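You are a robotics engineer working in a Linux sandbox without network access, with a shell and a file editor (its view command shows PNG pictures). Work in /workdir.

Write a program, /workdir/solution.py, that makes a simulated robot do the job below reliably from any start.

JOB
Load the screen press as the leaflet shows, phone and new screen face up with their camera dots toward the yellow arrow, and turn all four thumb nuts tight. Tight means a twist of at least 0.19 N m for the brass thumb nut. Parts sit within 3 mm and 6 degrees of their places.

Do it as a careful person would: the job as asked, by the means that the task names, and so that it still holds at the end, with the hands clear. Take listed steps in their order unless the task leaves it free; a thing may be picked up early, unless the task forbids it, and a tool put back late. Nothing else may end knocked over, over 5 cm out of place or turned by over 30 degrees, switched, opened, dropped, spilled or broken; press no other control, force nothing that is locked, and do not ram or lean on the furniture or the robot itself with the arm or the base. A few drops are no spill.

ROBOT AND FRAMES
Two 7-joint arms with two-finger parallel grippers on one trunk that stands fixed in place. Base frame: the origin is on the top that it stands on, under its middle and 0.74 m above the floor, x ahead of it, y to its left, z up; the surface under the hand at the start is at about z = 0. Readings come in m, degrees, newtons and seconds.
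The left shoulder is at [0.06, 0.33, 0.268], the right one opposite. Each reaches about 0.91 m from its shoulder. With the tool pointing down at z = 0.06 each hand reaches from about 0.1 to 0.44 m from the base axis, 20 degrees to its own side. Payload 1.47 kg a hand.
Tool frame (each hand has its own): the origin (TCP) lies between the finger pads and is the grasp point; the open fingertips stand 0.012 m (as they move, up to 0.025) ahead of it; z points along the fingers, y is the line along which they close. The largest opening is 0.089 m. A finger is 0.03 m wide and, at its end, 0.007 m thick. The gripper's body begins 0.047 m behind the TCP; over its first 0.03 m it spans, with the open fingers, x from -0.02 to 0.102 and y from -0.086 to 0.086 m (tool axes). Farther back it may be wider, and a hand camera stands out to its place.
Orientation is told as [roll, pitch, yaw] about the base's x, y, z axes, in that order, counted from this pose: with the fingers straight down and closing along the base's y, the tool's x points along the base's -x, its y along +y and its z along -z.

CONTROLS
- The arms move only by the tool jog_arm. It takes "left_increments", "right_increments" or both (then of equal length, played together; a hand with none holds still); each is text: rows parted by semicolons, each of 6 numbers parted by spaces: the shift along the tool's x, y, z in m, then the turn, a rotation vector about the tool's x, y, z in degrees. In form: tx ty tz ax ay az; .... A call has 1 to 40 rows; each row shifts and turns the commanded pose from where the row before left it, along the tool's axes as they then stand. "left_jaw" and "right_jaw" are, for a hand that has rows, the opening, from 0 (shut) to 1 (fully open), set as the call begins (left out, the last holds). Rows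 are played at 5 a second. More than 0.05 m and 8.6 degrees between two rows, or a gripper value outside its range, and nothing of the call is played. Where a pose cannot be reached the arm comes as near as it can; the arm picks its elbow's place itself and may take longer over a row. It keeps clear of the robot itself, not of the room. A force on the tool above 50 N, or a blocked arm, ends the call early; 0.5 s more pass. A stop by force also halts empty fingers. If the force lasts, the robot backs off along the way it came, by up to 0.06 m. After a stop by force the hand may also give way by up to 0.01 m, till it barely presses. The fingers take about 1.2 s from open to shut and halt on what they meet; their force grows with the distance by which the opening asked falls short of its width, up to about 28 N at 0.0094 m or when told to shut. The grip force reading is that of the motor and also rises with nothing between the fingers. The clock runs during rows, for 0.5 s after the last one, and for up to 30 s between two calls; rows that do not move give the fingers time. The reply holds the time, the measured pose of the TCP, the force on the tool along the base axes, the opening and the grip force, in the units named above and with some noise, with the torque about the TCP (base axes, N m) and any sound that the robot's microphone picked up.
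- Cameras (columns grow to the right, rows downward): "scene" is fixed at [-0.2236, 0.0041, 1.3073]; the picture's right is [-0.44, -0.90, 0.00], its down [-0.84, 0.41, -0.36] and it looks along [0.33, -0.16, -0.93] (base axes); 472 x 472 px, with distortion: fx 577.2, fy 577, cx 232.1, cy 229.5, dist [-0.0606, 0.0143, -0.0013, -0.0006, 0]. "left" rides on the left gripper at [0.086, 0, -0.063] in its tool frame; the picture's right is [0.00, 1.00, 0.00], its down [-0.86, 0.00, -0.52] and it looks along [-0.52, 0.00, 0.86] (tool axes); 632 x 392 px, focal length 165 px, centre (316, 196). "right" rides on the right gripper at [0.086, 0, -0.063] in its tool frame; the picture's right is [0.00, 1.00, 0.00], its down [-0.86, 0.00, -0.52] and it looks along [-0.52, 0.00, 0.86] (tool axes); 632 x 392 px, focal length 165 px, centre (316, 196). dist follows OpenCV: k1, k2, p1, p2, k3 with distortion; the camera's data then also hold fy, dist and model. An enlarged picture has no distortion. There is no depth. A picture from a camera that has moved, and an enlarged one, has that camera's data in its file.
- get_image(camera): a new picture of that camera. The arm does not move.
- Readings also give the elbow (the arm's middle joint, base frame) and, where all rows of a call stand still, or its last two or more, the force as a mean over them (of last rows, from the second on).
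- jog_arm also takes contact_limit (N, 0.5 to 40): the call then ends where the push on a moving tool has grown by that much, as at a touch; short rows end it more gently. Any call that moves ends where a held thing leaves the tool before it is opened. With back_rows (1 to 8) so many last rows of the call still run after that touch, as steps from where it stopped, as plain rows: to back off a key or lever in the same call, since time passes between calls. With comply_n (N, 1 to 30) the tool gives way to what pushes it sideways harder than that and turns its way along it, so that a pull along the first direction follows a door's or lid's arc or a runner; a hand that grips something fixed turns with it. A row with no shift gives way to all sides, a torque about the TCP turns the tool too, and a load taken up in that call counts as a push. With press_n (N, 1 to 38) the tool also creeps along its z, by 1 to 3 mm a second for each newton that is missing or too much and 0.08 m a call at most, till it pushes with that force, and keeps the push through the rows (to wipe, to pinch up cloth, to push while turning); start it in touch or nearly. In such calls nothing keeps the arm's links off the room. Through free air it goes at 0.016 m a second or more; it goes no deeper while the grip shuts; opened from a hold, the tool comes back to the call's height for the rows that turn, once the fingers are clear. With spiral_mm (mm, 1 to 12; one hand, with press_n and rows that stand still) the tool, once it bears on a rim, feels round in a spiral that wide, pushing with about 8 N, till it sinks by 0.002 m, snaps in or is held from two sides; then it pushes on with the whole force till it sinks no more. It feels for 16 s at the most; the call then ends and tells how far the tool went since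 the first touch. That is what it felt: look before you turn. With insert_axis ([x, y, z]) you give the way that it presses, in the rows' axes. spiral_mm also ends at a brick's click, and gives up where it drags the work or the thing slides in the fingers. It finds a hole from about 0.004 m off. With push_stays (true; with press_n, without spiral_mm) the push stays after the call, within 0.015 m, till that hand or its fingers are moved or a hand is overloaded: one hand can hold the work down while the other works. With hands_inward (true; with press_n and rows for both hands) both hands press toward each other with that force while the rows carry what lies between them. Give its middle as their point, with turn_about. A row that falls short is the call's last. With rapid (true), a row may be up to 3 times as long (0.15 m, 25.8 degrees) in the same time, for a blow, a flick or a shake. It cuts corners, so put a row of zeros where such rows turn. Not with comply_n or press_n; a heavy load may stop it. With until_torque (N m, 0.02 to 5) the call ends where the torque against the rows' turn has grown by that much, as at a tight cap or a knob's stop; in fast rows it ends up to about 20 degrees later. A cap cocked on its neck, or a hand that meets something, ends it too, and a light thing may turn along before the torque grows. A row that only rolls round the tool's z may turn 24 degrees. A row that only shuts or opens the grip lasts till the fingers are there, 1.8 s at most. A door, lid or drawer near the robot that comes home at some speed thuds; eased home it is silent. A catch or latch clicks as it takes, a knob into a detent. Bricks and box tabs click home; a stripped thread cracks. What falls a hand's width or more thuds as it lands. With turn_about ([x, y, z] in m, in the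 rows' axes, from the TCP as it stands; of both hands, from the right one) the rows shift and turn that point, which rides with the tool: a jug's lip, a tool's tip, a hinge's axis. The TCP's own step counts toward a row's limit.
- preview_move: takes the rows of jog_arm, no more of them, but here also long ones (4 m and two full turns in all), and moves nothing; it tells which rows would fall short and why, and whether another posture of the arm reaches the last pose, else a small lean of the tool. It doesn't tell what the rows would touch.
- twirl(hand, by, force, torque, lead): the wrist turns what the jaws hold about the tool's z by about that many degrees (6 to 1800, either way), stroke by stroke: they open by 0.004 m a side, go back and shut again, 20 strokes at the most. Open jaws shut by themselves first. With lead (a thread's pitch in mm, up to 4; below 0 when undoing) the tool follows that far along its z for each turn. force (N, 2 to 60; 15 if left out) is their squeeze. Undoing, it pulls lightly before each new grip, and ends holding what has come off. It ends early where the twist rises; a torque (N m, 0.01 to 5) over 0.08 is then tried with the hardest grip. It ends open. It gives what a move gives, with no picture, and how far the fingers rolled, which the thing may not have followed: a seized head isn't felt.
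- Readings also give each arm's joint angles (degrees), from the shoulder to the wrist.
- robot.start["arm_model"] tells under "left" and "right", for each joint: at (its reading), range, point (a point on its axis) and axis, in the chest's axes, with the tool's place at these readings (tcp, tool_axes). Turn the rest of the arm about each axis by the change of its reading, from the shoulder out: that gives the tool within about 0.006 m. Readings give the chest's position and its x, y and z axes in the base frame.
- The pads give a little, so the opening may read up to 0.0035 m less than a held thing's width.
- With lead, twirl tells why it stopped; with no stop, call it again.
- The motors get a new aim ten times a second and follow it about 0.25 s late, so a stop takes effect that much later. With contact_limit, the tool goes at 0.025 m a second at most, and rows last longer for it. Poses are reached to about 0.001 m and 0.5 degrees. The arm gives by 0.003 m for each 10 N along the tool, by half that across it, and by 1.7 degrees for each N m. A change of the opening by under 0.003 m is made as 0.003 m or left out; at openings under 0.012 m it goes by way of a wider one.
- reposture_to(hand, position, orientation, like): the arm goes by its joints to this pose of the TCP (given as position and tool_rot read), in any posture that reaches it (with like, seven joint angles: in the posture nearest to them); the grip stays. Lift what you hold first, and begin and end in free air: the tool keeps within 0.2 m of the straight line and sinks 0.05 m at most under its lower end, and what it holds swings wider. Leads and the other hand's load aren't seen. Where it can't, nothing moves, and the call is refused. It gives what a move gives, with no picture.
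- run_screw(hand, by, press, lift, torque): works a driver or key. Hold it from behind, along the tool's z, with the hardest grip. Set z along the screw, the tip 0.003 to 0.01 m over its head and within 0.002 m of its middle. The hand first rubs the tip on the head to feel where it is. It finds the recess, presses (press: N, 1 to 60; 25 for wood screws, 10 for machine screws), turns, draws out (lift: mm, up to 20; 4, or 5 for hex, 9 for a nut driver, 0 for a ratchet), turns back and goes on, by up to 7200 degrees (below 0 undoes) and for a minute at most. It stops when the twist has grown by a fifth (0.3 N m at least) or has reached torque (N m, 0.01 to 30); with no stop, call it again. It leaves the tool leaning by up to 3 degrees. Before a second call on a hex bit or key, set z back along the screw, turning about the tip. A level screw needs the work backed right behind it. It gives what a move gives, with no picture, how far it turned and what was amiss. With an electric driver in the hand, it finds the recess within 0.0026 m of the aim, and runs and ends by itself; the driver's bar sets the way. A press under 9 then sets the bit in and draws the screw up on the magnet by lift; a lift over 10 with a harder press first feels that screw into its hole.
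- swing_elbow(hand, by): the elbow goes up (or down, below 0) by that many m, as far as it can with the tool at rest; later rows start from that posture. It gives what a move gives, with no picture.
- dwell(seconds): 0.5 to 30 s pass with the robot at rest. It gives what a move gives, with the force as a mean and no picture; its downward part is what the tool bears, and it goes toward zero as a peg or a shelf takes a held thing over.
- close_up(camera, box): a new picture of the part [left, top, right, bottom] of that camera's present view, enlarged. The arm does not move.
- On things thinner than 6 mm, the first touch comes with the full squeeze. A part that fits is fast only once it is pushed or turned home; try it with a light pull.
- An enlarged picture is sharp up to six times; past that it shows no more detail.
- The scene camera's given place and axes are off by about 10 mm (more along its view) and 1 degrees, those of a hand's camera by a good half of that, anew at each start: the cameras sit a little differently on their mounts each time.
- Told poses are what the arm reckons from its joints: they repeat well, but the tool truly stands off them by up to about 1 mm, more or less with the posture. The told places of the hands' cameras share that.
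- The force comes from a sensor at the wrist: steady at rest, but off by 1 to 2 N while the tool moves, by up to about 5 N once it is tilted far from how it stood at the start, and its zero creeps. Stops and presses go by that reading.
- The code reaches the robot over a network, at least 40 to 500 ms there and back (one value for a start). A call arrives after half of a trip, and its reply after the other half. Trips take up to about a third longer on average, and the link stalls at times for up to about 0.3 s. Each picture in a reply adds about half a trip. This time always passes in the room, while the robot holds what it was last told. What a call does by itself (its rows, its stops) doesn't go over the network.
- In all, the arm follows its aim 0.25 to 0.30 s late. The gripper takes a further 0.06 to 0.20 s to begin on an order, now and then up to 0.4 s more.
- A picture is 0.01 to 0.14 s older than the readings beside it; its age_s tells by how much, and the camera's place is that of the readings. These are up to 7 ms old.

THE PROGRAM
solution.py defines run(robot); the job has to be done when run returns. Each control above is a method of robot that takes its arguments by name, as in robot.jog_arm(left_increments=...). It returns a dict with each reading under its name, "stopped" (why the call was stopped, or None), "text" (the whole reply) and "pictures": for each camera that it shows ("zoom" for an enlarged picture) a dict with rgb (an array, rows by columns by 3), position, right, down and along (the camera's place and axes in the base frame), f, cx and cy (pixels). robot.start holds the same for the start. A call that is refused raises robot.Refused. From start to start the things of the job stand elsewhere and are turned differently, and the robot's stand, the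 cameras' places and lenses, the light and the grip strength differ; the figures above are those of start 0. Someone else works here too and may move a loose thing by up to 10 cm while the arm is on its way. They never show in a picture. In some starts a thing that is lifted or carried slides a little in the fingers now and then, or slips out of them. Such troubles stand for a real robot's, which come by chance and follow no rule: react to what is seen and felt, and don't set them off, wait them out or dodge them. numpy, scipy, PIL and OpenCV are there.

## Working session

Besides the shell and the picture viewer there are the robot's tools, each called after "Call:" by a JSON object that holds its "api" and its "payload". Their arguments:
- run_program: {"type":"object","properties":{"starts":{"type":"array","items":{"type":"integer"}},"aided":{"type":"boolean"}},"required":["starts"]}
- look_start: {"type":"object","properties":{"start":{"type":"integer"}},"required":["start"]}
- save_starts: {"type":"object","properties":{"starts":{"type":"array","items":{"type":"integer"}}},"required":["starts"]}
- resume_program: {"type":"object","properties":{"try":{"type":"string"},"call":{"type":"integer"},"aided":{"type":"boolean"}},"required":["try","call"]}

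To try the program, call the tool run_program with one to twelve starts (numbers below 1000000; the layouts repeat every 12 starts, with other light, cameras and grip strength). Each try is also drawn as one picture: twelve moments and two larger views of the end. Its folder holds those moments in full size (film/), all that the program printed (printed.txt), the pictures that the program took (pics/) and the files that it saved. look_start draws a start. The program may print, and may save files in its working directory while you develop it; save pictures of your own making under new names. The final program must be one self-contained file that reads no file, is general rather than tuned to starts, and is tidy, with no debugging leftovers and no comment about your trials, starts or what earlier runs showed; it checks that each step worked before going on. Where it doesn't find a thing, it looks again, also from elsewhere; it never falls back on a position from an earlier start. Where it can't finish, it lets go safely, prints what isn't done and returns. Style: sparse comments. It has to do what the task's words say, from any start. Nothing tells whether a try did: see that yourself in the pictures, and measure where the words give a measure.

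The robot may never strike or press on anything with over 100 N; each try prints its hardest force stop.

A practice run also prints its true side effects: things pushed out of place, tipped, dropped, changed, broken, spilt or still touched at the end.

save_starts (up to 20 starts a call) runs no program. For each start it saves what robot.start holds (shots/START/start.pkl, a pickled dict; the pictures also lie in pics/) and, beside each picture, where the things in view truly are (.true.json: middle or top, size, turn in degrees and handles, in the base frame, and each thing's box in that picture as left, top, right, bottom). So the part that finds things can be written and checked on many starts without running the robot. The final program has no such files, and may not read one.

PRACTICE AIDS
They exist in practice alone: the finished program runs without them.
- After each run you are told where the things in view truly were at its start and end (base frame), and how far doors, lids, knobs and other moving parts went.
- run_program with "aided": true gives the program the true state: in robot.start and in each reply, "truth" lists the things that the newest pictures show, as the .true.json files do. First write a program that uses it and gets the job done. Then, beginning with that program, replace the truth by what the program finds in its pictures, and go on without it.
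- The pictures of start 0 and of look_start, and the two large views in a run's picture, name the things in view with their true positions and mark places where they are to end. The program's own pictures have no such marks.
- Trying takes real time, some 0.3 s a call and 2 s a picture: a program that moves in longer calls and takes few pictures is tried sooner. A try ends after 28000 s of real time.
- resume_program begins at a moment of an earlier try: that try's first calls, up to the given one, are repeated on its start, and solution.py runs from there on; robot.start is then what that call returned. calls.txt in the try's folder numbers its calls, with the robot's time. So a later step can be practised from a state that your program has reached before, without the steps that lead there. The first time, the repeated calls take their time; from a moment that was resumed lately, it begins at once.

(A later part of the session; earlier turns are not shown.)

```bash
cd /workdir; sed -n 1,440p src/e_job.py
```

```text
# ---------------------------------------------------------------- grips

Approach = collections.namedtuple('Approach', 'arm p R opening q')
GRIP_HEIGHTS = {PEG: .015, SLEEVE: .014, NUT: .005}
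SMALL_LEANS, LARGE_LEANS = (5, -5, 9, -9), (0, 9, -9, 20, -20, 28, -30, -42, -55)
FINGER = .03
HAND_BOXES = np.array([[[0, 0, -.06], [.022, .052, .018]], [[0, 0, -.15], [.034, .052, .06]],
                       [[.085, 0, -.088], [.02, .018, .038]], [[-.03, 0, -.1], [.025, .015, .02]]])


def lowest_point(pose, opening):
    return (pose.p + finger_points(opening) @ pose.R.T)[:, 2].min()


def span(held):
    """The width of a part between the fingers."""
    return np.ptp(held.at(held.kind.hull)[:, 1])


def bites(held):
    """Whether the pads reach far enough over the flanks of a part between them."""
    P = held.at(held.kind.flanks)
    depth = np.minimum(tip_depth(span(held)) - P[..., 2], FINGER / 2 - np.abs(P[..., 0])).max(1).min()
    return depth > min(.0022, held.kind.height / 4)


def squared(held):
    """A part as the closing fingers line it up."""
    x, y, z = held.R.T
    if not held.kind.round:
        x, y = unit(x * [1, 0, 1]), np.array([0, np.sign(y[1]), 0])
        z = np.cross(x, y)
    elif abs(z[1]) > .7:
        y, z = np.array([1, 0, 0]), np.array([0, np.sign(z[1]), 0])
    else:
        y, z = np.array([0, 1, 0]), unit(z * [1, 0, 1])
    return Part(held.kind, held.p * [1, 0, 1], np.array([np.cross(y, z), y, z], float).T)


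def grip_pose(part, R, aim, corner, floor):
    """The pose that brings the closed fingertips, `corner` off their middle, to a point, or as near as the floor allows."""
    width = span(part.seen_from(Pose(aim, R)))
    p = aim - R @ [corner, 0, tip_depth(width)]
    return Pose(p + max(0, floor + .0007 - lowest_point(Pose(p, R), width)) * UP, R)


def plain_grips(part, leans, floor):
    """Poses, each with a cost, for gripping a part that is more or less the right way up."""
    kind, axis = part.kind, heading(part.R[:, 0])
    height = GRIP_HEIGHTS.get(kind, min(.001, kind.height - .0037)) - kind.height / 2
    sides = range(0, 360, 15) if kind.round else (axis, axis + 180)
    shifts = (0, .018, -.018, .036, -.036) if part.astray and not kind.round else (0,)
    roll = math.degrees(math.atan2(part.R[2, 1], part.R[2, 2]))
    for side, lean, shift, share in itertools.product(sides, leans, shifts, (0, .5, 1) if abs(roll) > 3 else (0,)):
        slope = Rotation.align_vectors(turn(part.R[:, 0], -share * roll) @ part.R[:, 2], UP)[0].as_matrix()
        R = tool_axes(side, lean) if kind.round else slope @ tool_axes(side, lean)
        corner = .012 * np.clip(lean / 35, -1, 1) if abs(lean) > 10 else .007 * (kind is SLEEVE)
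        yield abs(lean) / 10 + abs(shift) * 80 + share, grip_pose(part, R, part.at([shift, 0, height]), corner, floor)


def low_grip(part, side, lean, ahead, depth):
    """A pose with the lowest point of the fingertips `ahead` of a part's middle and up to `depth` under it."""
    aim = part.p + ahead * level(side) - depth * UP
    return grip_pose(part, tool_axes(side, lean), aim, FINGER / 2 * np.sign(lean), part.foot)


def righting_grips(part):
    """Slanting grips by which a toppled part can be given a quarter turn toward standing, and be set down so."""
    turns = range(0, 360, 15) if part.R[2, 2] < -.7 else (0,) if part.kind in (PEG, NUT) else (0, 180)
    for rising, lean in itertools.product(heading(part.R[:, 2]) + np.array(turns), (35, -55)):
        end = ((part.at(part.kind.hull) - part.p) @ level(rising)).min()
        aheads = end + FINGER * math.cos(math.radians(lean)) + np.arange(.001, -.009, -.001)
        poses = (low_grip(part, rising + 180 * (lean < 0), lean, ahead * np.sign(lean), .02) for ahead in aheads)
        yield from ((0, pose) for pose in itertools.islice((pose for pose in poses if bites(part.seen_from(pose))), 1))


def lifting_grips(part):
    """Grips, across it or from end to end, by which a toppled part can be taken out of a tight spot."""
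    turns = range(0, 360, 30 if part.R[2, 2] < -.7 else 90)
    for angle, lean, ahead in itertools.product(turns, (0, 15, -15, 30, -30), (0, .006, -.006, .012, -.012, .019, -.019)):
        yield abs(lean) / 15 + abs(ahead) * 100 + (angle % 180 > 0), low_grip(part, heading(part.R[:, 2]) + angle, lean, ahead, .006)


def hover_over(p, R):
    """Where the tool waits for a pose: a little above it, and from there back along the fingers."""
    near = p + .025 * UP
    return near + R[:, 2] * (max(HOVER, p[2] + .055) - near[2]) / R[2, 2]


def finger_room(pose, opening, parts):
    """The least distance between a hand and some parts."""
    parts = [part for part in parts if np.linalg.norm(part.p - pose.p) < .25]
    P = pose.p + np.r_[finger_points(opening), body_points(opening)] @ pose.R.T
    gaps = [part.distance(P).min() for part in parts]
    for part in parts:
        if part.kind.round and part.top > .02:
            gaps.append(box_distance((part.at(part.kind.hull[::4]) - pose.p)[:, None] @ pose.R, *HAND_BOXES.swapaxes(0, 1)).min())
    return min(gaps, default=1.)


def zoom_for(kind, near):
    return (3.6 if near else 2.4) if kind.round else (1.2 if near else 1.7)


class Hand(Arm):
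    """An arm with its camera, its own measure of the press, and the part that it holds, in the tool's frame."""

    def __init__(self, robot, name, room):
        super().__init__(robot, name, room)
        self.eye = Eye(self)
        self.usual, self.unusual = (PLAIN, FOLDED) if name == 'left' else (FOLDED, PLAIN)
        self.press = self.marks = self.held = self.first_sight = None

    def hold(self, part):
        self.held = part
        self.load = np.empty((0, 3)) if part is None else part.at(part.kind.hull[::3])

    def approach(self, pose, opening, wrists):
        """The way down to a pose; or None."""
        p, R = pose
        q = self.posture([Pose(at, R) for at in (hover_over(p, R), p + .025 * UP, p)], wrists, opening)
        return None if q is None else Approach(self, p, R, opening, q)

    def effort(self, pose):
        """A cost for rolling far, and for coming near the end of the last joint."""
        joint = wrap(self.last_joint(self.polar(pose)))
        return abs(joint - self.q[6]) / 200 + max(0, abs(joint) - 90) / 50

    def second_sight(self, at, zoom):
        """A view with the hand rolled aside, if there is room for that."""
        start, toward = self.polar(self.pose), np.copysign(1, self.q[6]) * SENSE[self.name]
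        for roll in toward * np.array([80, -80, 50, -50]):
            stops = [start, start + [0, 0, 0, roll, 0, 0]]
            gaps = self.gaps(stops)
            if gaps.min() > min(.006, gaps[0] - .001) and self.can_follow(*self.path(stops, 3)):
                self.roll(-roll)
                return [self.eye.look(at, zoom)]
        return []

    def sight_held(self):
        """The held part as the camera shows it now, in the tool's frame."""
        kind = self.held.kind
        view = self.eye.look(self.held.within(self).p, zoom_for(kind, True))
        guess = self.held.within(view.tool)
        seen = max((fit(Part(kind, guess.p - sag * UP, guess.R), [view], reach, (.004, .0008, .004, 0, .04, .01), self.R)
                    for reach, sag in ((.003, 0), (.003, .003), (.003, .006), (.009, 0))), key=lambda part: part.match)
        held = seen.seen_from(view.tool)
        held.match = seen.match
        log('   held', ((held.p - self.held.p) * 1e3).round(1), Rotation.from_matrix(held.R @ self.held.R.T).as_rotvec(degrees=True).round(1), round(held.match, 2), self.opening)  #DEV
        KEPT[-1]['held'] = (self.held.kind.name, self.held.p, self.held.R)  #DEV
        return held

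    def grips_still(self):
        self.rest()
        return self.opening > self.jaw + .0022

    def has_slid(self):
        """Compare a flat part with its first sight, and allow for a slide along its length."""
        if self.held.kind.round:
            return False
        before, now = self.first_sight, self.sight_held()
        shift = (now.p - before.p) @ self.held.R[:, 0]
        if min(now.match, before.match) < .55 or abs(shift) < .002:
            return False
        log('SLID', (shift * 1e3).round(1))  #DEV
        self.hold(Part(now.kind, self.held.at([shift, 0, 0]), self.held.R))
        self.first_sight = now
        return True

    def feel_down(self, p, R, force=3, step=.03):
        """Go toward a pose; tells whether something was met on the way."""
        return bool(self.move(p, R, step, contact_limit=force, rest=0))

    def rise(self):
        """Leave the parts below by the way of the approach, first drawing a load away from what overhangs it."""
        if self.p[2] > HOVER - .005:
            return
        p, R = self.p + .007 * UP, self.R
        if self.held and not self.held.kind.round:
            def room(shift):
                path = np.linspace(p + shift, hover_over(p + shift, R), 12)
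                return min(self.distance(path[:, None] + self.load @ R.T).min(), .008)

            shift = max((d * level(heading(R[:, 0])) for d in (0, .01, -.01, .02, -.02, .03, -.03)), key=room)
            if shift.any():
                self.move(p, R)
                self.move(p + shift, R, contact_limit=5)
        near, top = self.p + .025 * UP, hover_over(self.p, R)
        places = [self.p + .008 * UP, *np.linspace(near, top, int(np.linalg.norm(top - near) / .03) + 2)]
        if self.follow(places, [R] * len(places))['stopped']:
            raise Trouble(self.reply['stopped'])

    def release(self, opening):
        self.grip(opening)
        self.hold(None)
        self.rise()


# ---------------------------------------------------------------- the job

def places():
    """Where the parts belong, in the frame of the press and in the order of the leaflet."""
    yield from (Part(PEG, hole + (PEG.height / 2 - .01) * UP) for hole in HOLES)
    top = 0
    for kind in SHEETS:
        yield Part(kind, (top + kind.height / 2) * UP)
        top += kind.height
    yield from (Part(SLEEVE, stud + SLEEVE.height / 2 * UP) for stud in STUDS)
    yield from (Part(BAR, [x, 0, top + BAR.height / 2], turn(UP, 90)) for x in STUDS[:2, 0])
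    yield from (Part(NUT, stud + (top + BAR.height + NUT.height / 2) * UP) for stud in STUDS)
    yield Part(TOKEN, PIN + TOKEN.height / 2 * UP)


def supports(rest):
    """The two ribs that a flat part is laid out on, and the piece of tray under them."""
    apart, x = .03 if rest.kind is BAR else .042, rest.R[:, 0]
    middle = rest.p * [1, 1, 0]
    ribs = [Part(RIB, middle + s * apart * x + RISER * UP, rest.R @ turn(UP, 90)) for s in (-1, 1)]
    return ribs + [Part(BOARD, middle + TRAY * UP, rest.R)] * (rest.kind is not BAR)


Clue = collections.namedtuple('Clue', 'kind p reach tries')
CLOSE, WIDE = .07, .16
OUTLOOKS = {'left': [(.28, -.08), (.28, .14), (.13, .12)],
            'right': [(.36, -.54), (.19, -.52), (.28, -.27), (.13, -.16)]}
GUIDE_TOPS = {PEG: BED, TOKEN: BED + .012, SLEEVE: STUD_TOP, BAR: STUD_TOP, NUT: STUD_TOP}
TWIST, THREAD, SLIDE = .27, .006, .007


class Job:
    def __init__(self, robot):
        self.robot, self.room, self.random = robot, Room(), np.random.default_rng()
        self.left, self.right = self.arms = [Hand(robot, name, self.room) for name in SHOULDER]
        self.left.other, self.right.other = self.right, self.left
        self.places, self.fitted = list(places()), []
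        self.overview, self.rests = [], []
        self.loose, self.clues, self.dismissed = [], [], []
        self.blocked, self.missed = [], []
        self.last_seen, self.searches, self.in_doubt = {}, collections.Counter(), False

    @property
    def todo(self):
        return [place for place in self.places if place not in self.fitted]

    def lacks(self, kind):
        """How many parts of a kind are still to be found."""
        return sum(place.kind is kind for place in self.todo) - sum(part.kind is kind for part in self.loose)

    def hands_for(self, p):
        return sorted(self.arms, key=lambda arm: np.linalg.norm(p - SHOULDER[arm.name]) + .05 * (arm is self.right))

    def fixtures(self, arm):
        return [arm.press] + [part.within(arm.press) for part in [Part(STUD, stud) for stud in STUDS] + self.fitted]

    def obstacles(self, arm):
        return self.loose + self.fixtures(arm) + [part for rest in self.rests for part in supports(rest)]

    def landing(self, arm, place):
        """Where a part comes to rest when it is put in its place; a nut stops on the end of its thread."""
        target = place.within(arm.press)
        target.p[2] += THREAD * (place.kind is NUT)
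        return target

    # -------- looking round

    def survey(self):
        first = [View(self.robot.start['pictures'][arm.name], arm.eye) for arm in self.arms]
        self.room.leaflet = find_leaflet(first)
        for arm in self.arms:
            TAG[0] = 'survey'  #DEV
            views = [view for x, y in OUTLOOKS[arm.name] for view in self.look_from(arm, [x, y, .2], 0)]
            balance(arm.eye, views)
            self.overview += views
            self.measure_press(arm)
        for view in first + self.overview:
            view.correct()
        self.room.leaflet = find_leaflet(first)
        self.loose = recognise(self.overview, self.room, KINDS, self.fixtures(self.left))
        self.rests = [standing(part.kind, part.p, heading(part.R[:, 0])) for part in self.loose if not part.kind.round]
        log('survey', {kind.name: self.lacks(kind) for kind in KINDS if self.lacks(kind)})  #DEV

    def look_from(self, arm, p, side, at=None, zoom=1.6):
        pose = Pose(np.array(p, float), tool_axes(side))
        q = arm.posture([pose], arm.usual)
        if q is not None:
            arm.other.park()
            with contextlib.suppress(Unreachable):
                arm.travel(pose, q)
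                return [arm.eye.look(at, zoom)]
        return []

    def measure_press(self, arm):
        found = [pair[0] for pair in map(find_press, self.overview) if pair]
        press = arm.other.press or max(found, key=lambda part: part.match, default=None)
        if press is None:
            raise Trouble('the press is not to be seen')
        views, first = [], round((heading(arm.R[:, 0]) + SENSE[arm.name] * arm.q[6]) / 45)
        TAG[0] = 'press'  #DEV
        for count, k in enumerate(range(first - 4, first + 4)):
            aside = .04 * level(135 * k + 45)
            for shift in aside, -aside, .05 * level(-60 * SENSE[arm.name]):
                if len(views) <= count:
                    views += self.look_from(arm, press.p + shift + (.105 + .04 * (k % 2)) * UP, 45 * k, press.p, 1.8)
        arm.press = calibrate(arm.eye, views)
        arm.marks = Marks(arm.press, views)

    def press_stands(self, arm):
        """Whether one of the marks on the press is seen where it should be."""
        camera = arm.p + arm.R @ arm.eye.place
        TAG[0] = 'mark'  #DEV
        for mark in sorted((0, 1), key=lambda mark: np.linalg.norm(arm.marks.middle(arm.press, mark) - camera)):
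            if arm.marks.confirm(arm.eye.look(arm.marks.middle(arm.press, mark), 2.8), arm.press, mark):
                return True
        return False

    def find_press_again(self, arm):
        """Look at the press from several sides, and follow it if it has moved."""
        old = guess = arm.press
        TAG[0] = 'again'  #DEV
        for sides in (0, 180), (30, 150, 210, -30), (0, 180, 90, -90):
            views = [view for side in heading(guess.R[:, 0]) + np.array(sides)
                     for view in self.look_from(arm, guess.p + .15 * UP, side, guess.p + .06 * level(side), 1.7)]
            new = arm.marks.locate(views, guess) if views else Part(PRESS, guess.p, guess.R)
            log('PRESS', new.p, round(heading(new.R[:, 0]), 1), round(new.match, 2), len(views))  #DEV
            if new.match > .7:
                if np.abs(new.at(STUDS) - old.at(STUDS)).max() > .0012:
                    for hand in self.arms:
                        hand.press = hand.press.seen_from(old).within(new)
                return
            guess = new if new.match > .4 else guess
        raise Trouble('the press cannot be made out')

    def look_round(self, arm, p, side, height, offsets, zoom=1.6):
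        """A view of a point from about one side, with the hand at the first of some offsets that it can take."""
        for angle, offset in itertools.product(side + np.array([0, 35, -35]), offsets):
            view = self.look_from(arm, np.r_[p[:2], height] + offset * level(angle), angle, p, zoom)
            if view:
                return view
        return []

    def look_about(self, p, *stance):
        """Views of a point from three sides, by the nearer hand and, if that gets too few, by the other."""
        views = []
        for arm in self.hands_for(p):
            if len(views) < 2:
                sides = heading(p - SHOULDER[arm.name]) + self.random.uniform(-15, 15) + np.array([60, 180, 300])
                views += [view for side in sides for view in self.look_round(arm, p, side, *stance)]
        return views

    def is_new(self, part):
        """Whether a find is none of the known parts, and lies where a part can lie."""
        known = self.loose + self.dismissed + self.fixtures(self.left)
        return (min(self.room.distance(part.p), trunk_distance(part.p * [1, 1, 0])) > -.003
                and all(old.distance(part.p) > (.002 if old.kind is part.kind else -.001)
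                        for old in known if old.kind is not STUD))

    def follow_up(self, clue):
        """Look where a part may be: a wide look gives closer clues, a close one gives the part."""
        kind, wide = clue.kind, clue.reach > CLOSE
        TAG[0] = ('search ' if wide else 'over ') + kind.name  #DEV
        if wide:
            views = self.look_about(clue.p * [1, 1, 0], .18, (-.06, -.01, -.11, .04))
        else:
            views = self.look_about(clue.p, max(.13, clue.p[2] + .09), (0, -.04, .03, -.08), zoom_for(kind, False))
        found = find_fallen(views, kind, clue.p, clue.reach) if views else []
        log(TAG[0], clue.p.round(3), len(views), 'call', CALLS[0], [(part.p.round(4), part.R[:, 2].round(2), round(part.match, 2), self.is_new(part)) for part in found if part.match > .35])  #DEV
        self.clues = [other for other in self.clues if other is not clue]
        for part in found[::-1] if wide else found:
            if wide and part.match > .4 and self.is_new(part):
                self.clues.insert(0, Clue(kind, part.p, CLOSE, clue.tries))
            elif not wide and part.match > (.5 if kind.round else .45) and self.is_new(part) and self.lacks(kind) > 0:
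                part.tries = clue.tries
                self.loose.append(part)

    def expect(self, kind, p, tries=0):
        """Note that a part should lie at a point, or else somewhere round it."""
        self.last_seen[kind] = p
        self.clues[:0] = [Clue(kind, p, reach, tries) for reach in (CLOSE, WIDE)]

    def mislay(self, part, reason):
        """Stop trusting the pose of a part; returns the trouble to be raised."""
        self.loose.remove(part)
        self.expect(part.kind, part.p, part.tries)
        return Trouble(reason % part.kind.name)

    def search(self, kind):
        """Go over the whole bench for a missing part, beginning where one was last seen."""
        self.searches[kind] += 1
        if self.searches[kind] > 2:
            raise Hopeless('no %s is to be found where it can be gripped' % kind.name)
        if self.searches[kind] > 1:
            self.dismissed = []
        start = self.last_seen.get(kind, HOME['right'])
        spots = [np.array([x, y, 0]) for x in (0, .19, .38) for y in np.arange(-.7, .5, .19)]
        spots.sort(key=lambda p: np.linalg.norm((p - start)[:2]))
        self.clues = [Clue(kind, p, WIDE, 0) for p in [start] + spots]

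    # -------- planning

    def ranked(self, arm, options, wrists):
        """The ways to those of some (cost, pose, opening) that an arm can take, the cheaper ones first."""
        for _, (p, R), opening in sorted(options, key=lambda option: option[0] + arm.effort(option[1])):
            if not any(way.arm is arm and np.linalg.norm(way.p - p) < .012 and angle_of(way.R.T @ R) < 6 for way in self.blocked):
                yield from filter(None, [arm.approach(Pose(p, R), opening, wrists)])

    def placings(self, arm, held, target, others, wrists):
        """The ways to bring a held part to a pose, those with most room for the fingers first."""
        kind, width, options = held.kind, span(held), []
        flips = (0, 180) if kind in (SLEEVE, TOKEN) or target.toppled else (0,)
        safe_fall = {PEG: .002, SLEEVE: .003}.get(target.upright and kind, .012)
        for angle, flip in itertools.product(range(0, 360, 10 if kind.round else 360 if kind.label else 180), flips):
            R = turn(UP, angle) @ target.R @ turn([0, 1, 0], flip) @ held.R.T
            fall = max(0, -lowest_point(Pose(target.p - R @ held.p, R), width))
            if R[2, 2] < -.4 and fall < safe_fall:
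                pose = Pose(target.p - R @ held.p + fall * UP, R)
                gap = min(finger_room(pose, width + slack, others) for slack in (0, .005))
                if gap > .0008:
                    options.append((-min(gap, .007) * 1000, pose, width + .005))
        return self.ranked(arm, options, wrists)

    def seatings(self, arm, held, place):
        others = [part for part in self.fixtures(arm)[1:] if place.kind.round or part.kind.round]
        if abs(held.R[2, 2]) > .97:
            yield from self.placings(arm, held, self.landing(arm, place), others, arm.usual)

    def grips(self, arm, part, poses, wrists, least_gap):
        """The ways to grip a part by some (cost, pose). Poses like one that has missed come last."""
        others = [other for other in self.obstacles(arm) if other is not part and other.top > part.foot + .0015
                  and (part.astray or other.kind is not BOARD)]
        options = []
        for cost, pose in poses:
            held = part.seen_from(pose)
            if bites(held):
                gap, slack = max((min(finger_room(pose, span(held) + slack, others), slack / 2), slack)
                                 for slack in (.013, .008, .005)[:2 + part.astray])
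                misses = sum(np.linalg.norm(way.p - pose.p) < .01 and abs(way.R[:, 0] @ pose.R[:, 0]) > .92 for way in self.missed)
                if gap > least_gap:
                    options.append((cost - gap * 1000 + 4 * misses, pose, span(held) + slack))
```

```bash
cd /workdir; sed -n 441,900p src/e_job.py
```

```text
        return self.ranked(arm, options, wrists)

    def floor_under(self, part):
        """How low the fingertips may go beside a part."""
        layers = [other.top for other in self.loose + self.fixtures(self.left)
                  if other.kind in (PRESS, *SHEETS) and other.top < part.foot + .0015 and other.covers(part)]
        return max([TRAY * (part.foot > TRAY / 2)] + layers)

    def grip_plans(self, part, place):
        """The ways to grip a part: first those by which it can go straight to its place, or can be stood up."""
        arms, floor = self.hands_for(part.p), self.floor_under(part)
        choices = [(arm, arm.usual) for arm in arms] + [(arm, arm.unusual) for arm in arms]
        if not part.toppled:
            for leans, (arm, wrists) in itertools.product([(0,), SMALL_LEANS], choices[:3]):
                for way in itertools.islice(self.grips(arm, part, plain_grips(part, leans, floor), wrists, .002), 8):
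                    if not place or part.tilted or any(self.seatings(arm, squared(part.seen_from(way)), place)):
                        yield way
        elif not any(np.linalg.norm((way.p - part.p)[:2]) < .05 for way in self.missed):
            for arm, wrists in choices:
                yield from self.grips(arm, part, righting_grips(part), wrists, .002)
        poses = list(lifting_grips(part) if part.toppled else plain_grips(part, LARGE_LEANS, floor))
        for arm, wrists in choices:
            yield from self.grips(arm, part, poses, wrists, -.002 if part.astray or part.tries > 2 else .002)

    def reach(self, ways, what):
        """Go above the first of some ways that the robot can take."""
        for way in itertools.islice(ways, 40):
            arm = way.arm
            arm.other.park()
            if arm.held is None and abs(arm.jaw - way.opening) > .002:
                arm.grip(way.opening)
            try:
                arm.travel(Pose(hover_over(way.p, way.R), way.R), way.q, [way.p + .025 * UP, way.p])
                return way
            except Unreachable:
                self.blocked.append(way)
        raise Unreachable('there is no way to ' + what)

    # -------- picking up

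    def examine(self, arm, part):
        """Bring the pose of a part up to date by a look from two sides; returns the views."""
        kind = part.kind
        TAG[0] = 'hover ' + kind.name  #DEV
        views = [arm.eye.look(part.p, zoom_for(kind, False))] + arm.second_sight(part.p, zoom_for(kind, False))
        found = [new for new in recognise(views, self.room, [kind], self.fixtures(arm)) if new.covers(part)]
        seen = best_of(found) if found else refine(part, views, .005)
        log('  seen', arm.name, seen.p.round(4), ((seen.p - part.p) * 1e3).round(1), round(seen.match, 2), len(views), len(found))  #DEV
        if seen.match < .55 or not looks_right(views[0], seen) and not found:
            raise self.mislay(part, 'the %s is not where it was')
        part.p, part.R, part.match = seen.p, seen.R, seen.match
        return views

    def aim_closely(self, way, part, views):
        """Take a last look at a part from just above; returns the way to grip it, corrected by that."""
        arm, kind = way.arm, part.kind
        arm.go(np.r_[way.p[:2], part.top + .035], way.R)
        TAG[0] = 'near ' + kind.name  #DEV
        view = arm.eye.look(part.p, zoom_for(kind, True))
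        check = fit(part, [view], .004, (.01, .01, .0005, 0, 0, .2))
        seen = fit(part, views + [view], .002, (.003, .003, .0005, 0, 0, .1))
        log('  near', arm.polar(arm.pose)[3:].round(), ((check.p - part.p) * 1e3).round(1), round(check.match, 2), ((seen.p - part.p) * 1e3).round(1), round(seen.match, 2), arm.q.round())  #DEV
        if check.match < .45 or np.linalg.norm((check.p - part.p)[:2]) > .003:
            raise self.mislay(part, 'the %s has moved')
        spin = np.eye(3) if kind.round else seen.R @ part.R.T
        way = way._replace(p=seen.p + spin @ (way.p - part.p), R=spin @ way.R)
        part.p, part.R = seen.p, seen.R
        return way

    def pick(self, part, place):
        """Take a part up; returns the hand that holds it. One that lies astray has just been looked at from all sides."""
        kind, views = part.kind, []
        part.tries += 1
        log(kind.name, part.p.round(3), part.R[:, 2].round(2), round(part.match, 2), 'try', part.tries, 'call', CALLS[0])  #DEV
        for _ in range(4):
            way = self.reach(self.grip_plans(part, place), 'grip the ' + kind.name)
            arm = way.arm
            if part.astray or part.tries > 2:
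                arm.go(way.p + .025 * UP, way.R)
                break
            if views and views[0].eye is arm.eye:
                way = self.aim_closely(way, part, views)
                break
            views = self.examine(arm, part)
        else:
            raise Trouble('neither hand gets at the %s' % kind.name)
        self.take(way, part)
        self.loose.remove(part)
        TAG[0] = 'gripped ' + kind.name  #DEV
        if not kind.round:
            arm.first_sight = arm.sight_held()
            self.in_doubt |= arm.press.covers(part) and bool(self.fitted)
        arm.rise()
        return arm

    def take(self, way, part):
        """Go down round a part, feeling for the ground where the fingertips come near it, and close the fingers."""
        arm, p, R = way[:3]
        held = part.seen_from(way)
        width = span(held)
        arm.settle(np.r_[p[:2], arm.p[2]], R, .0004)
        growth = max(0, lowest_point(way, arm.opening) - lowest_point(way, width))
        probing = part.astray and lowest_point(way, width) < part.foot + .002
        if part.astray: log('  take', arm.name, arm.polar(arm.pose)[3:].round(), (held.p * 1e3).round(1), round(width, 4), round(arm.opening, 4), probing, arm.q.round())  #DEV
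        if arm.feel_down(p - (growth + .002) * probing * UP, R, 4, .002 if part.astray else .03):
            rise = arm.p[2] + growth + .0004 - p[2]
            log('   touched', round(rise * 1e3, 1), ((arm.p - p) * 1e3).round(1), arm.force.round(1))  #DEV
            p = p + rise * UP
            held = part.seen_from(Pose(p, R)) if rise > .0015 else held
            if not bites(held):
                self.missed.append(way)
                raise self.mislay(part, 'the fingers meet something beside the %s')
        elif probing:
            p = p + (.0008, 0, -.0012)[part.tries % 3] * UP
        arm.settle(p, R)
        arm.grip(width - (.0065 if part.kind.height < .005 else .0095))
        if not -.004 < arm.opening - width < .0018 + .002 * part.tilted:
            log('   opening', arm.opening)  #DEV
            arm.grip(way.opening)
            self.missed.append(way)
            raise self.mislay(part, 'the fingers do not close on the %s')
        arm.hold(squared(held))

    # -------- setting down

    def free_spots(self, arm, radius):
        """Patches of bare bench some way apart, those on the arm's side of the press first."""
        spots = np.array([[x, y, 0] for x in np.arange(.18, .44, .02) for y in np.arange(-.66, .26, .02)])
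        gaps = [part.distance(spots) for part in self.loose + [arm.press]] + [self.room.leaflet_distance(spots) - .01]
        gaps += [np.linalg.norm(spots - base * [1, 1, 0], axis=1) - .16 for base in SHOULDER.values()]
        middle, used = .7 * HOME[arm.name] + .3 * arm.press.p, [way.p * [1, 1, 0] for way in self.missed]
        for spot in sorted(spots[np.min(gaps, 0) > radius + .01], key=lambda spot: np.linalg.norm(spot - middle)):
            if all(np.linalg.norm(spot - p) > .055 for p in used):
                patch = spot + np.r_[circle(radius * .4), circle(radius)]
                tones = [view.sample(view.pixel(patch)) for view in self.overview if view.sees(patch).all()]
                if any(np.linalg.norm(some[:, 1:], axis=1).max() < .18 for some in tones):
                    used.append(spot)
                    yield spot

    def set_downs(self, arm):
        """The ways to put the held part on a free rest of its size, to stand it on the bench, or else to lay it there."""
        held, kind, others = arm.held, arm.held.kind, self.obstacles(arm)
        rests = [standing(kind, rest.p, heading(rest.R[:, 0]) + angle) for rest in self.rests for angle in (0, 180)
                 if abs(rest.kind.width - kind.width) < .001 and not any(rest.covers(part) for part in self.loose)]
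        rests.sort(key=lambda rest: np.linalg.norm(rest.p - SHOULDER[arm.name]) + 2 * np.linalg.norm(rest.p - arm.press.p))
        spots = list(itertools.islice(self.free_spots(arm, max(.03, kind.length / 2 + .005)), 12))
        for tilt, choosy in ((0, False), (90, True), (90, False), (180, False))[:4 if kind.round else 1]:
            height = (kind.width if tilt == 90 else kind.height) / 2
            targets = rests + [Part(kind, spot + height * UP, turn([0, 1, 0], tilt)) for spot in spots]
            for wrists, target in itertools.product((arm.usual, arm.unusual), targets):
                ways = self.placings(arm, held, target, others, wrists)
                yield from itertools.islice((way for way in ways if not choosy or self.can_right(held.within(way))), 3)

    def can_right(self, part):
        return any(any(self.grips(arm, part, righting_grips(part), arm.usual, .005)) for arm in self.arms)

    def set_aside(self, arm):
        """Put the held part down, to be gripped anew."""
        kind = arm.held.kind
        way = self.reach(self.set_downs(arm), 'set the %s down' % kind.name)
        arm.go(way.p + .025 * UP, way.R)
        if not arm.feel_down(way.p + .005 * UP, way.R, 3, .004):
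            arm.feel_down(way.p - .004 * UP, way.R, 2, .001)
        log('  aside', arm.name, arm.held.within(way).p.round(3), arm.held.within(way).R[:, 2].round(2), arm.polar(arm.pose)[3:].round(), ((arm.p - way.p) * 1e3).round(1), arm.force.round(1), 'call', CALLS[0])  #DEV
        self.expect(kind, arm.held.within(way).p)
        arm.release(way.opening + .003)

    def seat(self, arm, place):
        """Bring the held part home and let go of it."""
        kind = place.kind
        for attempt in range(3):
            way = self.reach(self.seatings(arm, arm.held, place), 'seat the ' + kind.name)
            TAG[0] = 'carried ' + kind.name  #DEV
            slid, moved = arm.has_slid(), not self.press_stands(arm)
            if moved:
                self.find_press_again(arm)
            if slid or moved:
                way = self.reach(self.seatings(arm, arm.held, place), 'seat the ' + kind.name)
            p, R = way.p + .0012 * bool(attempt) * level(180 * attempt + 45), way.R
            entry = max(GUIDE_TOPS.get(kind, BED + .021) - arm.held.within(way).foot, 0) + SLIDE + .002
            arm.go(p + (entry + .003) * UP, R)
            arm.settle(p + entry * UP, R, .0004)
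            if self.lower(arm, p, R):
                log('  seated', round(heading(R[:, 0])), arm.q.round())  #DEV
                return arm.release(way.opening)
            arm.rise()
        raise Trouble('the %s does not go in' % kind.name)

    def lower(self, arm, p, R):
        """Lower a held part, feeling for its way in; tells whether it got home, given that it may have slid."""
        kind, aim = arm.held.kind, p - .004 * UP
        arm.rest()
        idle = arm.force
        for _ in range(4):
            met = arm.feel_down(aim, R)
            if not arm.grips_still():
                raise Trouble('the %s has slipped out' % kind.name)
            push = (arm.force - idle) * [1, 1, 0]
            log('   lower', met, ((arm.p - p) * 1e3).round(1), (arm.force - idle).round(1))  #DEV
            if met and kind not in SHEETS and arm.p[2] - p[2] > .0005:
                arm.jog([np.zeros(6)] * 2, press_n=8, spiral_mm=5, insert_axis=(-arm.R[2]).tolist())
                log('   spiral', ((arm.p - p) * 1e3).round(1), arm.force.round(1), str(arm.reply['stopped'])[30:60])  #DEV
                break
            if arm.p[2] - p[2] < .003 or np.linalg.norm(push) < .6:
                break
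            aim[:2] = arm.p[:2] + .0008 * unit(push)[:2]
            arm.move(np.r_[aim[:2], arm.p[2] + .001], R)
        return arm.p[2] - p[2] < SLIDE

    # -------- checking

    def sits(self, arm, target):
        """Whether the camera shows a part at a pose."""
        TAG[0] = 'check ' + target.kind.name  #DEV
        views = [arm.eye.look(target.p, zoom_for(target.kind, False))]
        return is_shown(target, views) or is_shown(target, views + arm.second_sight(target.p, zoom_for(target.kind, False)))

    def audit(self):
        """Look whether the pegs and the top layer are still in, and whether the next part has gone in by itself."""
        arm = min(self.arms, key=lambda arm: np.linalg.norm(arm.p - arm.press.p))
        self.find_press_again(arm)
        TAG[0] = 'audit'  #DEV
        views = [view for side in heading(arm.press.R[:, 0]) + np.array([180, 270, 0, 90])
                 for view in self.look_round(arm, arm.press.p, side, .13, (.05, .025, 0))]

        def shown(place):
            target = self.landing(arm, place)
            return peg_shows(target, views) if place.kind is PEG else any(is_shown(target, [view]) for view in views)

        free = not any(place.kind is BAR for place in self.fitted)
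        layers = [place for place in self.fitted if place.kind in SHEETS and free]
        out = [place for place in layers[-1:] if not shown(place)]
        pegs = [place for place in self.fitted if place.kind is PEG and not shown(place)]
        if pegs and free:
            self.loose += [place.within(arm.press) for place in layers if place not in out]
            out = layers
        out += pegs
        log('AUDIT', len(views), [(place.kind.name, place.p.round(3)) for place in out])  #DEV
        self.fitted, self.in_doubt = [place for place in self.fitted if place not in out], False
        self.clues += [Clue(place.kind, arm.press.p, WIDE, 0) for place in out]
        due = self.todo[0]
        if not out and self.lacks(due.kind) > 0 and shown(due):
            self.loose.append(self.landing(arm, due))

    # -------- tightening

    def turnings(self, nut):
        """The ways to put the fingers round a nut on its stud, those that leave room for long strokes first."""
        for arm in sorted(self.arms, key=lambda arm: np.linalg.norm(arm.p - arm.press.p)):
            p = nut.within(arm.press).p + (.0055 - NUT.height / 2 + tip_depth(NUT.width)) * UP
            ways = [arm.approach(Pose(p, tool_axes(-side)), NUT.width + .011, arm.usual[:1]) for side in range(0, 360, 10)]
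            strokes = []
            for k, way in enumerate(ways):
                ahead = [ways[(k + n) % 36] for n in range(22)]
                room = len(list(itertools.takewhile(lambda pair: all(pair) and abs(pair[0].q[6] - pair[1].q[6]) < 30,
                                                    zip(ahead, ahead[1:]))))
                if room > 8:
                    strokes.append((arm.effort(Pose(p, way.R)) - room, k))
            yield from (ways[k] for _, k in sorted(strokes)[:4])

    def tighten(self, nut):
        """Turn a nut down till its twist is reached; returns how far it has turned."""
        way = self.reach(self.turnings(nut), 'turn a thumb nut')
        if not self.press_stands(way.arm):
            self.find_press_again(way.arm)
            way = self.reach(self.turnings(nut), 'turn a thumb nut')
        arm, turned = way.arm, 0
        arm.go(way.p + .018 * UP, way.R)
        if arm.feel_down(way.p, way.R, 4):
            raise Trouble('the fingers do not get round a thumb nut')
        for _ in range(8):
            arm.settle(way.p, way.R, .0004)
            reply = arm.read(self.robot.twirl(hand=arm.name, by=1080, force=15, torque=TWIST, lead=1.))
            log('   twirl', round(heading(way.R[:, 0])), ((arm.p - way.p) * 1e3).round(1), arm.q.round(), [line for line in reply['text'].split('\n') if line.startswith(('fingers', 'strokes', 'stopped'))], reply['t'], reply.get('fingers rolled'))  #DEV
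            turned += sum(map(float, re.findall(r'fingers rolled: (\S+)', reply['text'])))
            arm.grip(way.opening)
            if 'torque asked' in reply['text']:
                arm.rise()
                if not self.sits(arm, nut.within(arm.press)):
                    raise Trouble('a thumb nut stops short of its bar')
                return turned
            if 'on nothing' in reply['text']:
                break
            arm.roll(30 - (heading(way.R[:, 0]) - heading(arm.R[:, 0]) + 30) % 360)
        raise Trouble('a thumb nut does not get tight')

    def tighten_all(self):
        """Go round the nuts till none gives any more, since tightening one may ease another."""
        nuts, firm = [place for place in self.places if place.kind is NUT], 1
        for nut in nuts * 4:
            firm = firm + 1 if self.persist(self.tighten, nut) < 45 else 1
            if firm == len(nuts):
                return
        raise Hopeless('the thumb nuts do not stay tight')

    # -------- the course of the work

    def recover(self, trouble):
        """After a trouble, get both hands free and up, and note what has been dropped."""
        for arm in self.arms:
            if self.fitted and not isinstance(trouble, Unreachable):
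                self.in_doubt |= arm.press.distance(arm.p * [1, 1, 0]) < .05
            if arm.held and not arm.grips_still():
                log('LOST', arm.held.kind.name, arm.p)  #DEV
                self.last_seen[arm.held.kind] = arm.p
                self.clues.insert(0, Clue(arm.held.kind, arm.p, WIDE, 0))
                self.in_doubt |= arm.press.distance(arm.p * [1, 1, 0]) < .05
                arm.hold(None)
            arm.rise()
            if arm.held:
                self.set_aside(arm)

    def persist(self, step, *arguments):
        """Try a step till it has worked; returns its result."""
        trouble = None
        for _ in range(10):
            try:
                if trouble:
                    self.recover(trouble)
                return step(*arguments)
            except (Trouble, self.robot.Refused) as error:
                log('TROUBLE', error)  #DEV
                trouble = error
        raise Hopeless(trouble)

    def fit_part(self, place):
        """Fetch a part and bring it to a place, or to where it can be gripped better."""
        parts = [part for part in self.loose if part.kind is place.kind]
        part = min(parts, key=lambda part: part.tries // 3 + (-.5 if part.astray else part.match < .62) + part.p[1] / 10)
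        arm = self.pick(part, place)
        if part.tilted or not any(self.seatings(arm, arm.held, place)):
            return self.set_aside(arm)
        self.seat(arm, place)
        target = self.landing(arm, place)
        if self.sits(arm, target):
            return self.enter(place)
        self.in_doubt = True
        self.expect(place.kind, target.p)

    def enter(self, place):
        """Count a place as filled, a nut once it is tight."""
        if place.kind is NUT:
            self.persist(self.tighten, place)
            if sum(other.kind is NUT for other in self.todo) == 1:
                self.tighten_all()
        self.fitted.append(place)
        self.blocked, self.missed, self.searches[place.kind] = [], [], 0

    def advance(self):
        """Do the one thing that is due next."""
        due, arm = self.todo[0], self.left
        self.dismissed += [part for part in self.loose if part.tries > 5]
        self.loose = [part for part in self.loose if part.tries <= 5]
        self.clues = [clue for clue in self.clues if self.lacks(clue.kind) > 0]
        home = [(part, place) for part, place in itertools.product(self.loose, self.todo)
                if part.kind is place.kind is due.kind and is_near(part, self.landing(arm, place))]
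        strays = [part for part in self.loose if arm.press.distance(part.p * [1, 1, 0]) < .001
                  and (self.in_doubt or part.kind is not due.kind)]
        if self.clues:
            self.follow_up(self.clues[0])
        elif home:
            self.loose.remove(home[0][0])
            self.enter(home[0][1])
        elif strays:
            self.set_aside(self.pick(max(strays, key=lambda part: part.p[2]), None))
        elif self.in_doubt:
            self.audit()
        elif not any(part.kind is due.kind for part in self.loose):
            self.search(due.kind)
        else:
            self.fit_part(due)

    def work(self):
        if not restore(self):  #DEV
            self.persist(self.survey)  #DEDENT
        for _ in range(10 * len(self.places)):
            snapshot(self)  #DEV
            self.persist(self.advance)
            if not self.todo:
                return
        raise Hopeless('the work makes no headway')

    def stand_clear(self):
        """Put down what is still held, and take the hands away."""
        for arm in self.arms:
            with contextlib.suppress(Trouble, self.robot.Refused):
                if arm.held:
                    arm.rise()
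                    self.set_aside(arm)
            with contextlib.suppress(Trouble, self.robot.Refused):
                if arm.held:
                    arm.feel_down(arm.p * [1, 1, 0], arm.R)
                    arm.release(arm.opening + .01)
                arm.rise()
                arm.park()


def run(robot):
    robot = Counted(robot)  #DEV
    job = Job(robot)
    try:
        job.work()
    except Hopeless as reason:
        left = collections.Counter(place.kind.name for place in job.todo)
        print('Stopped: %s. Not done: %s.' % (reason, ', '.join('%d x %s' % (n, name) for name, n in left.items())))
    finally:  #DEV
        dump()  #DEV
    job.stand_clear()
```

```bash
cd /workdir; cat src/dev.py dev/drops.py dev/ed.py dev/cases.py dev/world.py dev/after.py dev/show.py; ls runs | tail -30; nproc
```

```text
import pickle, time, types, sys, base64, zlib
REFUSAL = 200
np.set_printoptions(precision=4, suppress=True, linewidth=200)
LOG = []
def log(*a):
    LOG.append(' '.join(map(str, a)))
    if str(a[0]) in ('LOST', 'SLID'): print(*a)
KEPT, SNAPS, TAG, CALLS, STATE = [], {}, [''], [0], None
def keep(view):
    if TAG[0] is not None: KEPT.append(dict(n=len(KEPT), call=CALLS[0], tag=TAG[0], arm=view.eye.arm.name, rgb=cv2.imencode('.png', view.rgb)[1].tobytes(), f=view.f, centre=view.centre, told=view.told, tool=(*view.tool, view.opening), offset=view.eye.offset.copy(), truth=getattr(view.eye, 'truth', None), q=view.eye.arm.q))
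def dump():
    open('log.txt', 'w').write('\n'.join(LOG) + '\n'); print(collections.Counter(l[8:50] for l in LOG if l.startswith('TROUBLE')))
    pickle.dump(KEPT, open('views.pkl', 'wb')); pickle.dump(SNAPS, open('snaps.pkl', 'wb'))
class Counted:
    def __init__(s, robot):
        s.robot, s.Refused, s.start = robot, robot.Refused, robot.start
        if STATE: s.start = dict(pickle.loads(zlib.decompress(base64.b85decode(STATE)))['start'], **{k: v for k, v in robot.start.items() if k != 'pictures'})
    def __getattr__(s, name):
        def call(**k):
            CALLS[0] += 1
            r = getattr(s.robot, name)(**k)
            if r.get('stopped') and 'as was asked' not in r['stopped'] and 'spiral_mm' not in k and name != 'twirl': log('STOP', CALLS[0], name, r['stopped'][:200])
            for l in r['text'].split('\n'):
                if 'sound' in l or 'heard' in l or 'microphone' in l: log('SOUND', CALLS[0], l[:120])
            return r
        return call
BYNAME = {k.name: k for k in KINDS + (PRESS,)}
def pack(p): return p and (p.kind.name, p.p, p.R, p.match, p.tries)
def unpack(t):
    if t: p = Part(BYNAME[t[0]], t[1], t[2]); p.match = t[3]; p.tries = t[4] if len(t) > 4 else 0; return p
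def snapshot(job):
    start = {'pictures': {}}
    for a in job.arms:
        pic = job.robot.start['pictures'][a.name]
        start.update({k: v for k, v in a.reply.items() if k.startswith(a.name)})
        start['pictures'][a.name] = dict(pic, rgb=np.zeros_like(pic['rgb'][:1, :1]))
    SNAPS[CALLS[0]] = dict(start=start, n=len(job.fitted), fitted=[job.places.index(p) for p in job.fitted], rests=[pack(p) for p in job.rests], doubt=job.in_doubt, loose=[pack(p) for p in job.loose], leaflet=job.room.leaflet, last={k.name: p for k, p in job.last_seen.items()}, clues=[(c.kind.name, *c[1:]) for c in job.clues], places=[pack(p) for p in job.places], call=CALLS[0],
        arms=[dict(press=pack(a.press), jaw=a.jaw, marks=a.marks.patches, eye={k: v for k, v in vars(a.eye).items() if k not in ('arm', 'truth')}) for a in job.arms])
def restore(job):
    if not STATE: return False
    s = pickle.loads(zlib.decompress(base64.b85decode(STATE)))
    job.places = [unpack(p) for p in s['places']]
    job.fitted, job.rests, job.in_doubt = [job.places[k] for k in s['fitted']], [unpack(p) for p in s['rests']], s['doubt']
    job.loose, job.room.leaflet, CALLS[0] = [unpack(p) for p in s['loose']], s['leaflet'], s['call']
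    job.last_seen, job.clues = {BYNAME[k]: p for k, p in s['last'].items()}, [Clue(BYNAME[c[0]], *c[1:]) for c in s['clues']]
    for a, d in zip(job.arms, s['arms']): a.press, a.jaw = unpack(d['press']), d['jaw']; vars(a.eye).update(d['eye']); a.marks = Marks.__new__(Marks); a.marks.patches = d['marks']
    for k in s['views']:
        p, R = k['told']
        v = View(dict(rgb=cv2.imdecode(np.frombuffer(k['rgb'], np.uint8), 1), f=k['f'], cx=k['centre'][0] + .5, cy=k['centre'][1] + .5, position=p, right=R[:, 0], down=R[:, 1], along=R[:, 2]), getattr(job, k['arm']).eye)
        KEPT[-1]['tag'] = 'survey'; job.overview.append(v)
    return True

RNG, DROP, CHANCE = [None], [None], .4
_pick, _follow, _follow_up, _search = Job.pick, Arm.follow, Job.follow_up, Job.search
def let_fall(arm, places=(), axes=()):
    jaw = arm.jaw
    log('DROP', arm.held.kind.name, arm.p.round(3), 'call', CALLS[0])
    _follow(arm, places, axes, 4, **{arm.name + '_jaw': (arm.opening + .012) / OPEN}); arm.grip(jaw)
    arm.reply['stopped'] = 'forced drop'
def pick(self, part, place):
    if RNG[0] is None: RNG[0] = np.random.default_rng(int(self.robot.start['pictures'].get('scene', dict(rgb=np.ones(1)))['rgb'].sum()))
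    DROP[0] = None
    arm = _pick(self, part, place)
    if place and not getattr(place, 'dropped', False) and not part.astray:
        place.dropped = True
        if RNG[0].random() < CHANCE:
            u = RNG[0].random()
            if u < .25: let_fall(arm); raise Trouble('forced drop')
            DROP[0] = RNG[0].random() if u < .9 else 1.
    return arm
def follow(self, places, axes, rest=1, **o):
    if self.held and DROP[0] is not None and len(places) > 2 and not o and min(p[2] for p in places) > .11:
        n = max(1, round(DROP[0] * len(places))); DROP[0] = None
        _follow(self, places[:n], axes[:n], 0); let_fall(self, places[n:n + 2], axes[n:n + 2]); return self.reply
    return _follow(self, places, axes, rest, **o)
def follow_up(self, clue):
    _follow_up(self, clue)
    T = self.hands_for(clue.p)[0].eye.truth or []
    log('  truth', [(t['centre'], t['tilt']) for t in T if clue.kind.name.split()[-1] in t['name'] and np.abs((t['centre'] - clue.p)[:2]).max() < clue.reach])
def search(self, kind):
    if self.searches[kind]:
        log('GIVEN UP', kind.name); print('GIVEN UP', kind.name)
        self.searches[kind] = 0
        self.places.remove([p for p in self.todo if p.kind is kind][-1])
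        if kind in SHEETS: raise Hopeless('given up')
    else:
        _search(self, kind); self.clues = self.clues[:8]
Job.pick, Arm.follow, Job.follow_up, Job.search = pick, follow, follow_up, search
Job.tighten = lambda self, nut: 0
Job.tighten_all = lambda self: 0
A,B,C,D,J=['/workdir/src/'+x+'.py' for x in 'a_motion b_camera c_parts d_find e_job'.split()]
def sub(f,a,b,n=1):
    s=open(f).read(); assert s.count(a)>=1,(f,a); open(f,'w').write(s.replace(a,b) if n==0 else s.replace(a,b,n))
def between(f,a,b,new):
    s=open(f).read(); i=s.index(a); j=s.index(b,i) if b else len(s); open(f,'w').write(s[:i]+new+s[j:])
exec(open('/workdir/dev/data.py').read())
NAMES={k.name:k for k in KINDS}
def cases(s):
    run=f'034_start{s}'; V,E=load(run,True); P=presses(run); out=[]; call=None
    for l in open(f'/workdir/runs/{run}/log.txt'):
        if l.startswith('DROP'): call=int(l.split()[-1])
        if l.startswith('OUTCOME'):
            m=re.match(r'OUTCOME (.*?) \[(.*?)\] (.*)',l); kind=NAMES[m[1]]; t=eval(m[3])
            after=[v for v in V if v.call>call]
            seq=list(itertools.takewhile(lambda v:v.tag.startswith(('search','over')),after))
            c=types.SimpleNamespace(s=s,kind=kind,p=np.array(m[2].split(),float),t=t,search=[v for v in seq if v.tag[0]=='s'],over=[v for v in seq if v.tag[0]=='o'],call=call)
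            if c.search: c.press=P[c.search[0].arm]; out.append(c)
    return out
def crop(v,p,r,size=100):
    uv=v.pixel(np.array(p)); k=size/2/(r/v.grain(np.array(p)))
    return 255*(cv2.warpAffine(v.rgb,np.array([[k,0,size/2-k*uv[0]],[0,k,size/2-k*uv[1]]]),(size,size),flags=cv2.INTER_CUBIC)/255.)**.8
exec(open('/workdir/dev/data.py').read())
def world(run,call=None):
    S=pickle.load(open(f'/workdir/runs/{run}/snaps.pkl','rb')); s=S[call or sorted(S)[0]]
    job=Job(Fake(0)); job.room.leaflet=s['leaflet']; job.loose=[unpack(p) for p in s['loose']]
    job.rests=[unpack(p) for p in s['rests']]; job.fitted=[job.places[k] for k in s['fitted']]
    for a,d in zip(job.arms,s['arms']): a.press=unpack(d['press']); setq(a,a.home_posture(a.usual))
    V,E=load(run,True); job.overview=[v for v in V if v.tag=='survey']; job.views=V
    return job
import sys,re
L=[l.rstrip() for l in open(f'/workdir/runs/{sys.argv[1]}/log.txt') if not l.startswith(('preview','refused','   mark','   held','  check','  peg'))]
L=[re.sub(r'np\.float64\(([^)]*)\)',r'\1',l).replace('array','').replace('  ',' ') for l in L]
i=[k for k,l in enumerate(L) if l.startswith(('DROP','LOST'))]
k0=i[0] if len(sys.argv)<4 else int(sys.argv[3])
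for k in range(k0,min(len(L),k0+int(sys.argv[2]))): print(k,L[k][:230])
exec(open('dev/data.py').read())
ims=[];lab=[]
for spec in sys.argv[2:]:
    run,calls=spec.split(':'); V,E=load(run,True)
    for c in calls.split(','):
        v=min(V,key=lambda v:abs(v.call-int(c))); ims.append(255*(v.rgb/255.)**.7); lab.append(f'{run[-2:]} {v.call} {v.tag}')
board(ims,'a',int(sys.argv[1]),2/int(sys.argv[1]),lab)
030_start42
030_start43
030_start44
030_start45
030_start46
030_start47
031_start1
032_start48
032_start49
033_start50
033_start51
033_start52
033_start53
033_start54
033_start55
033_start56
033_start57
033_start58
033_start59
033_start60
033_start61
034_start62
034_start63
034_start64
034_start65
034_start66
034_start67
034_start68
034_start69
035_start70
2
```

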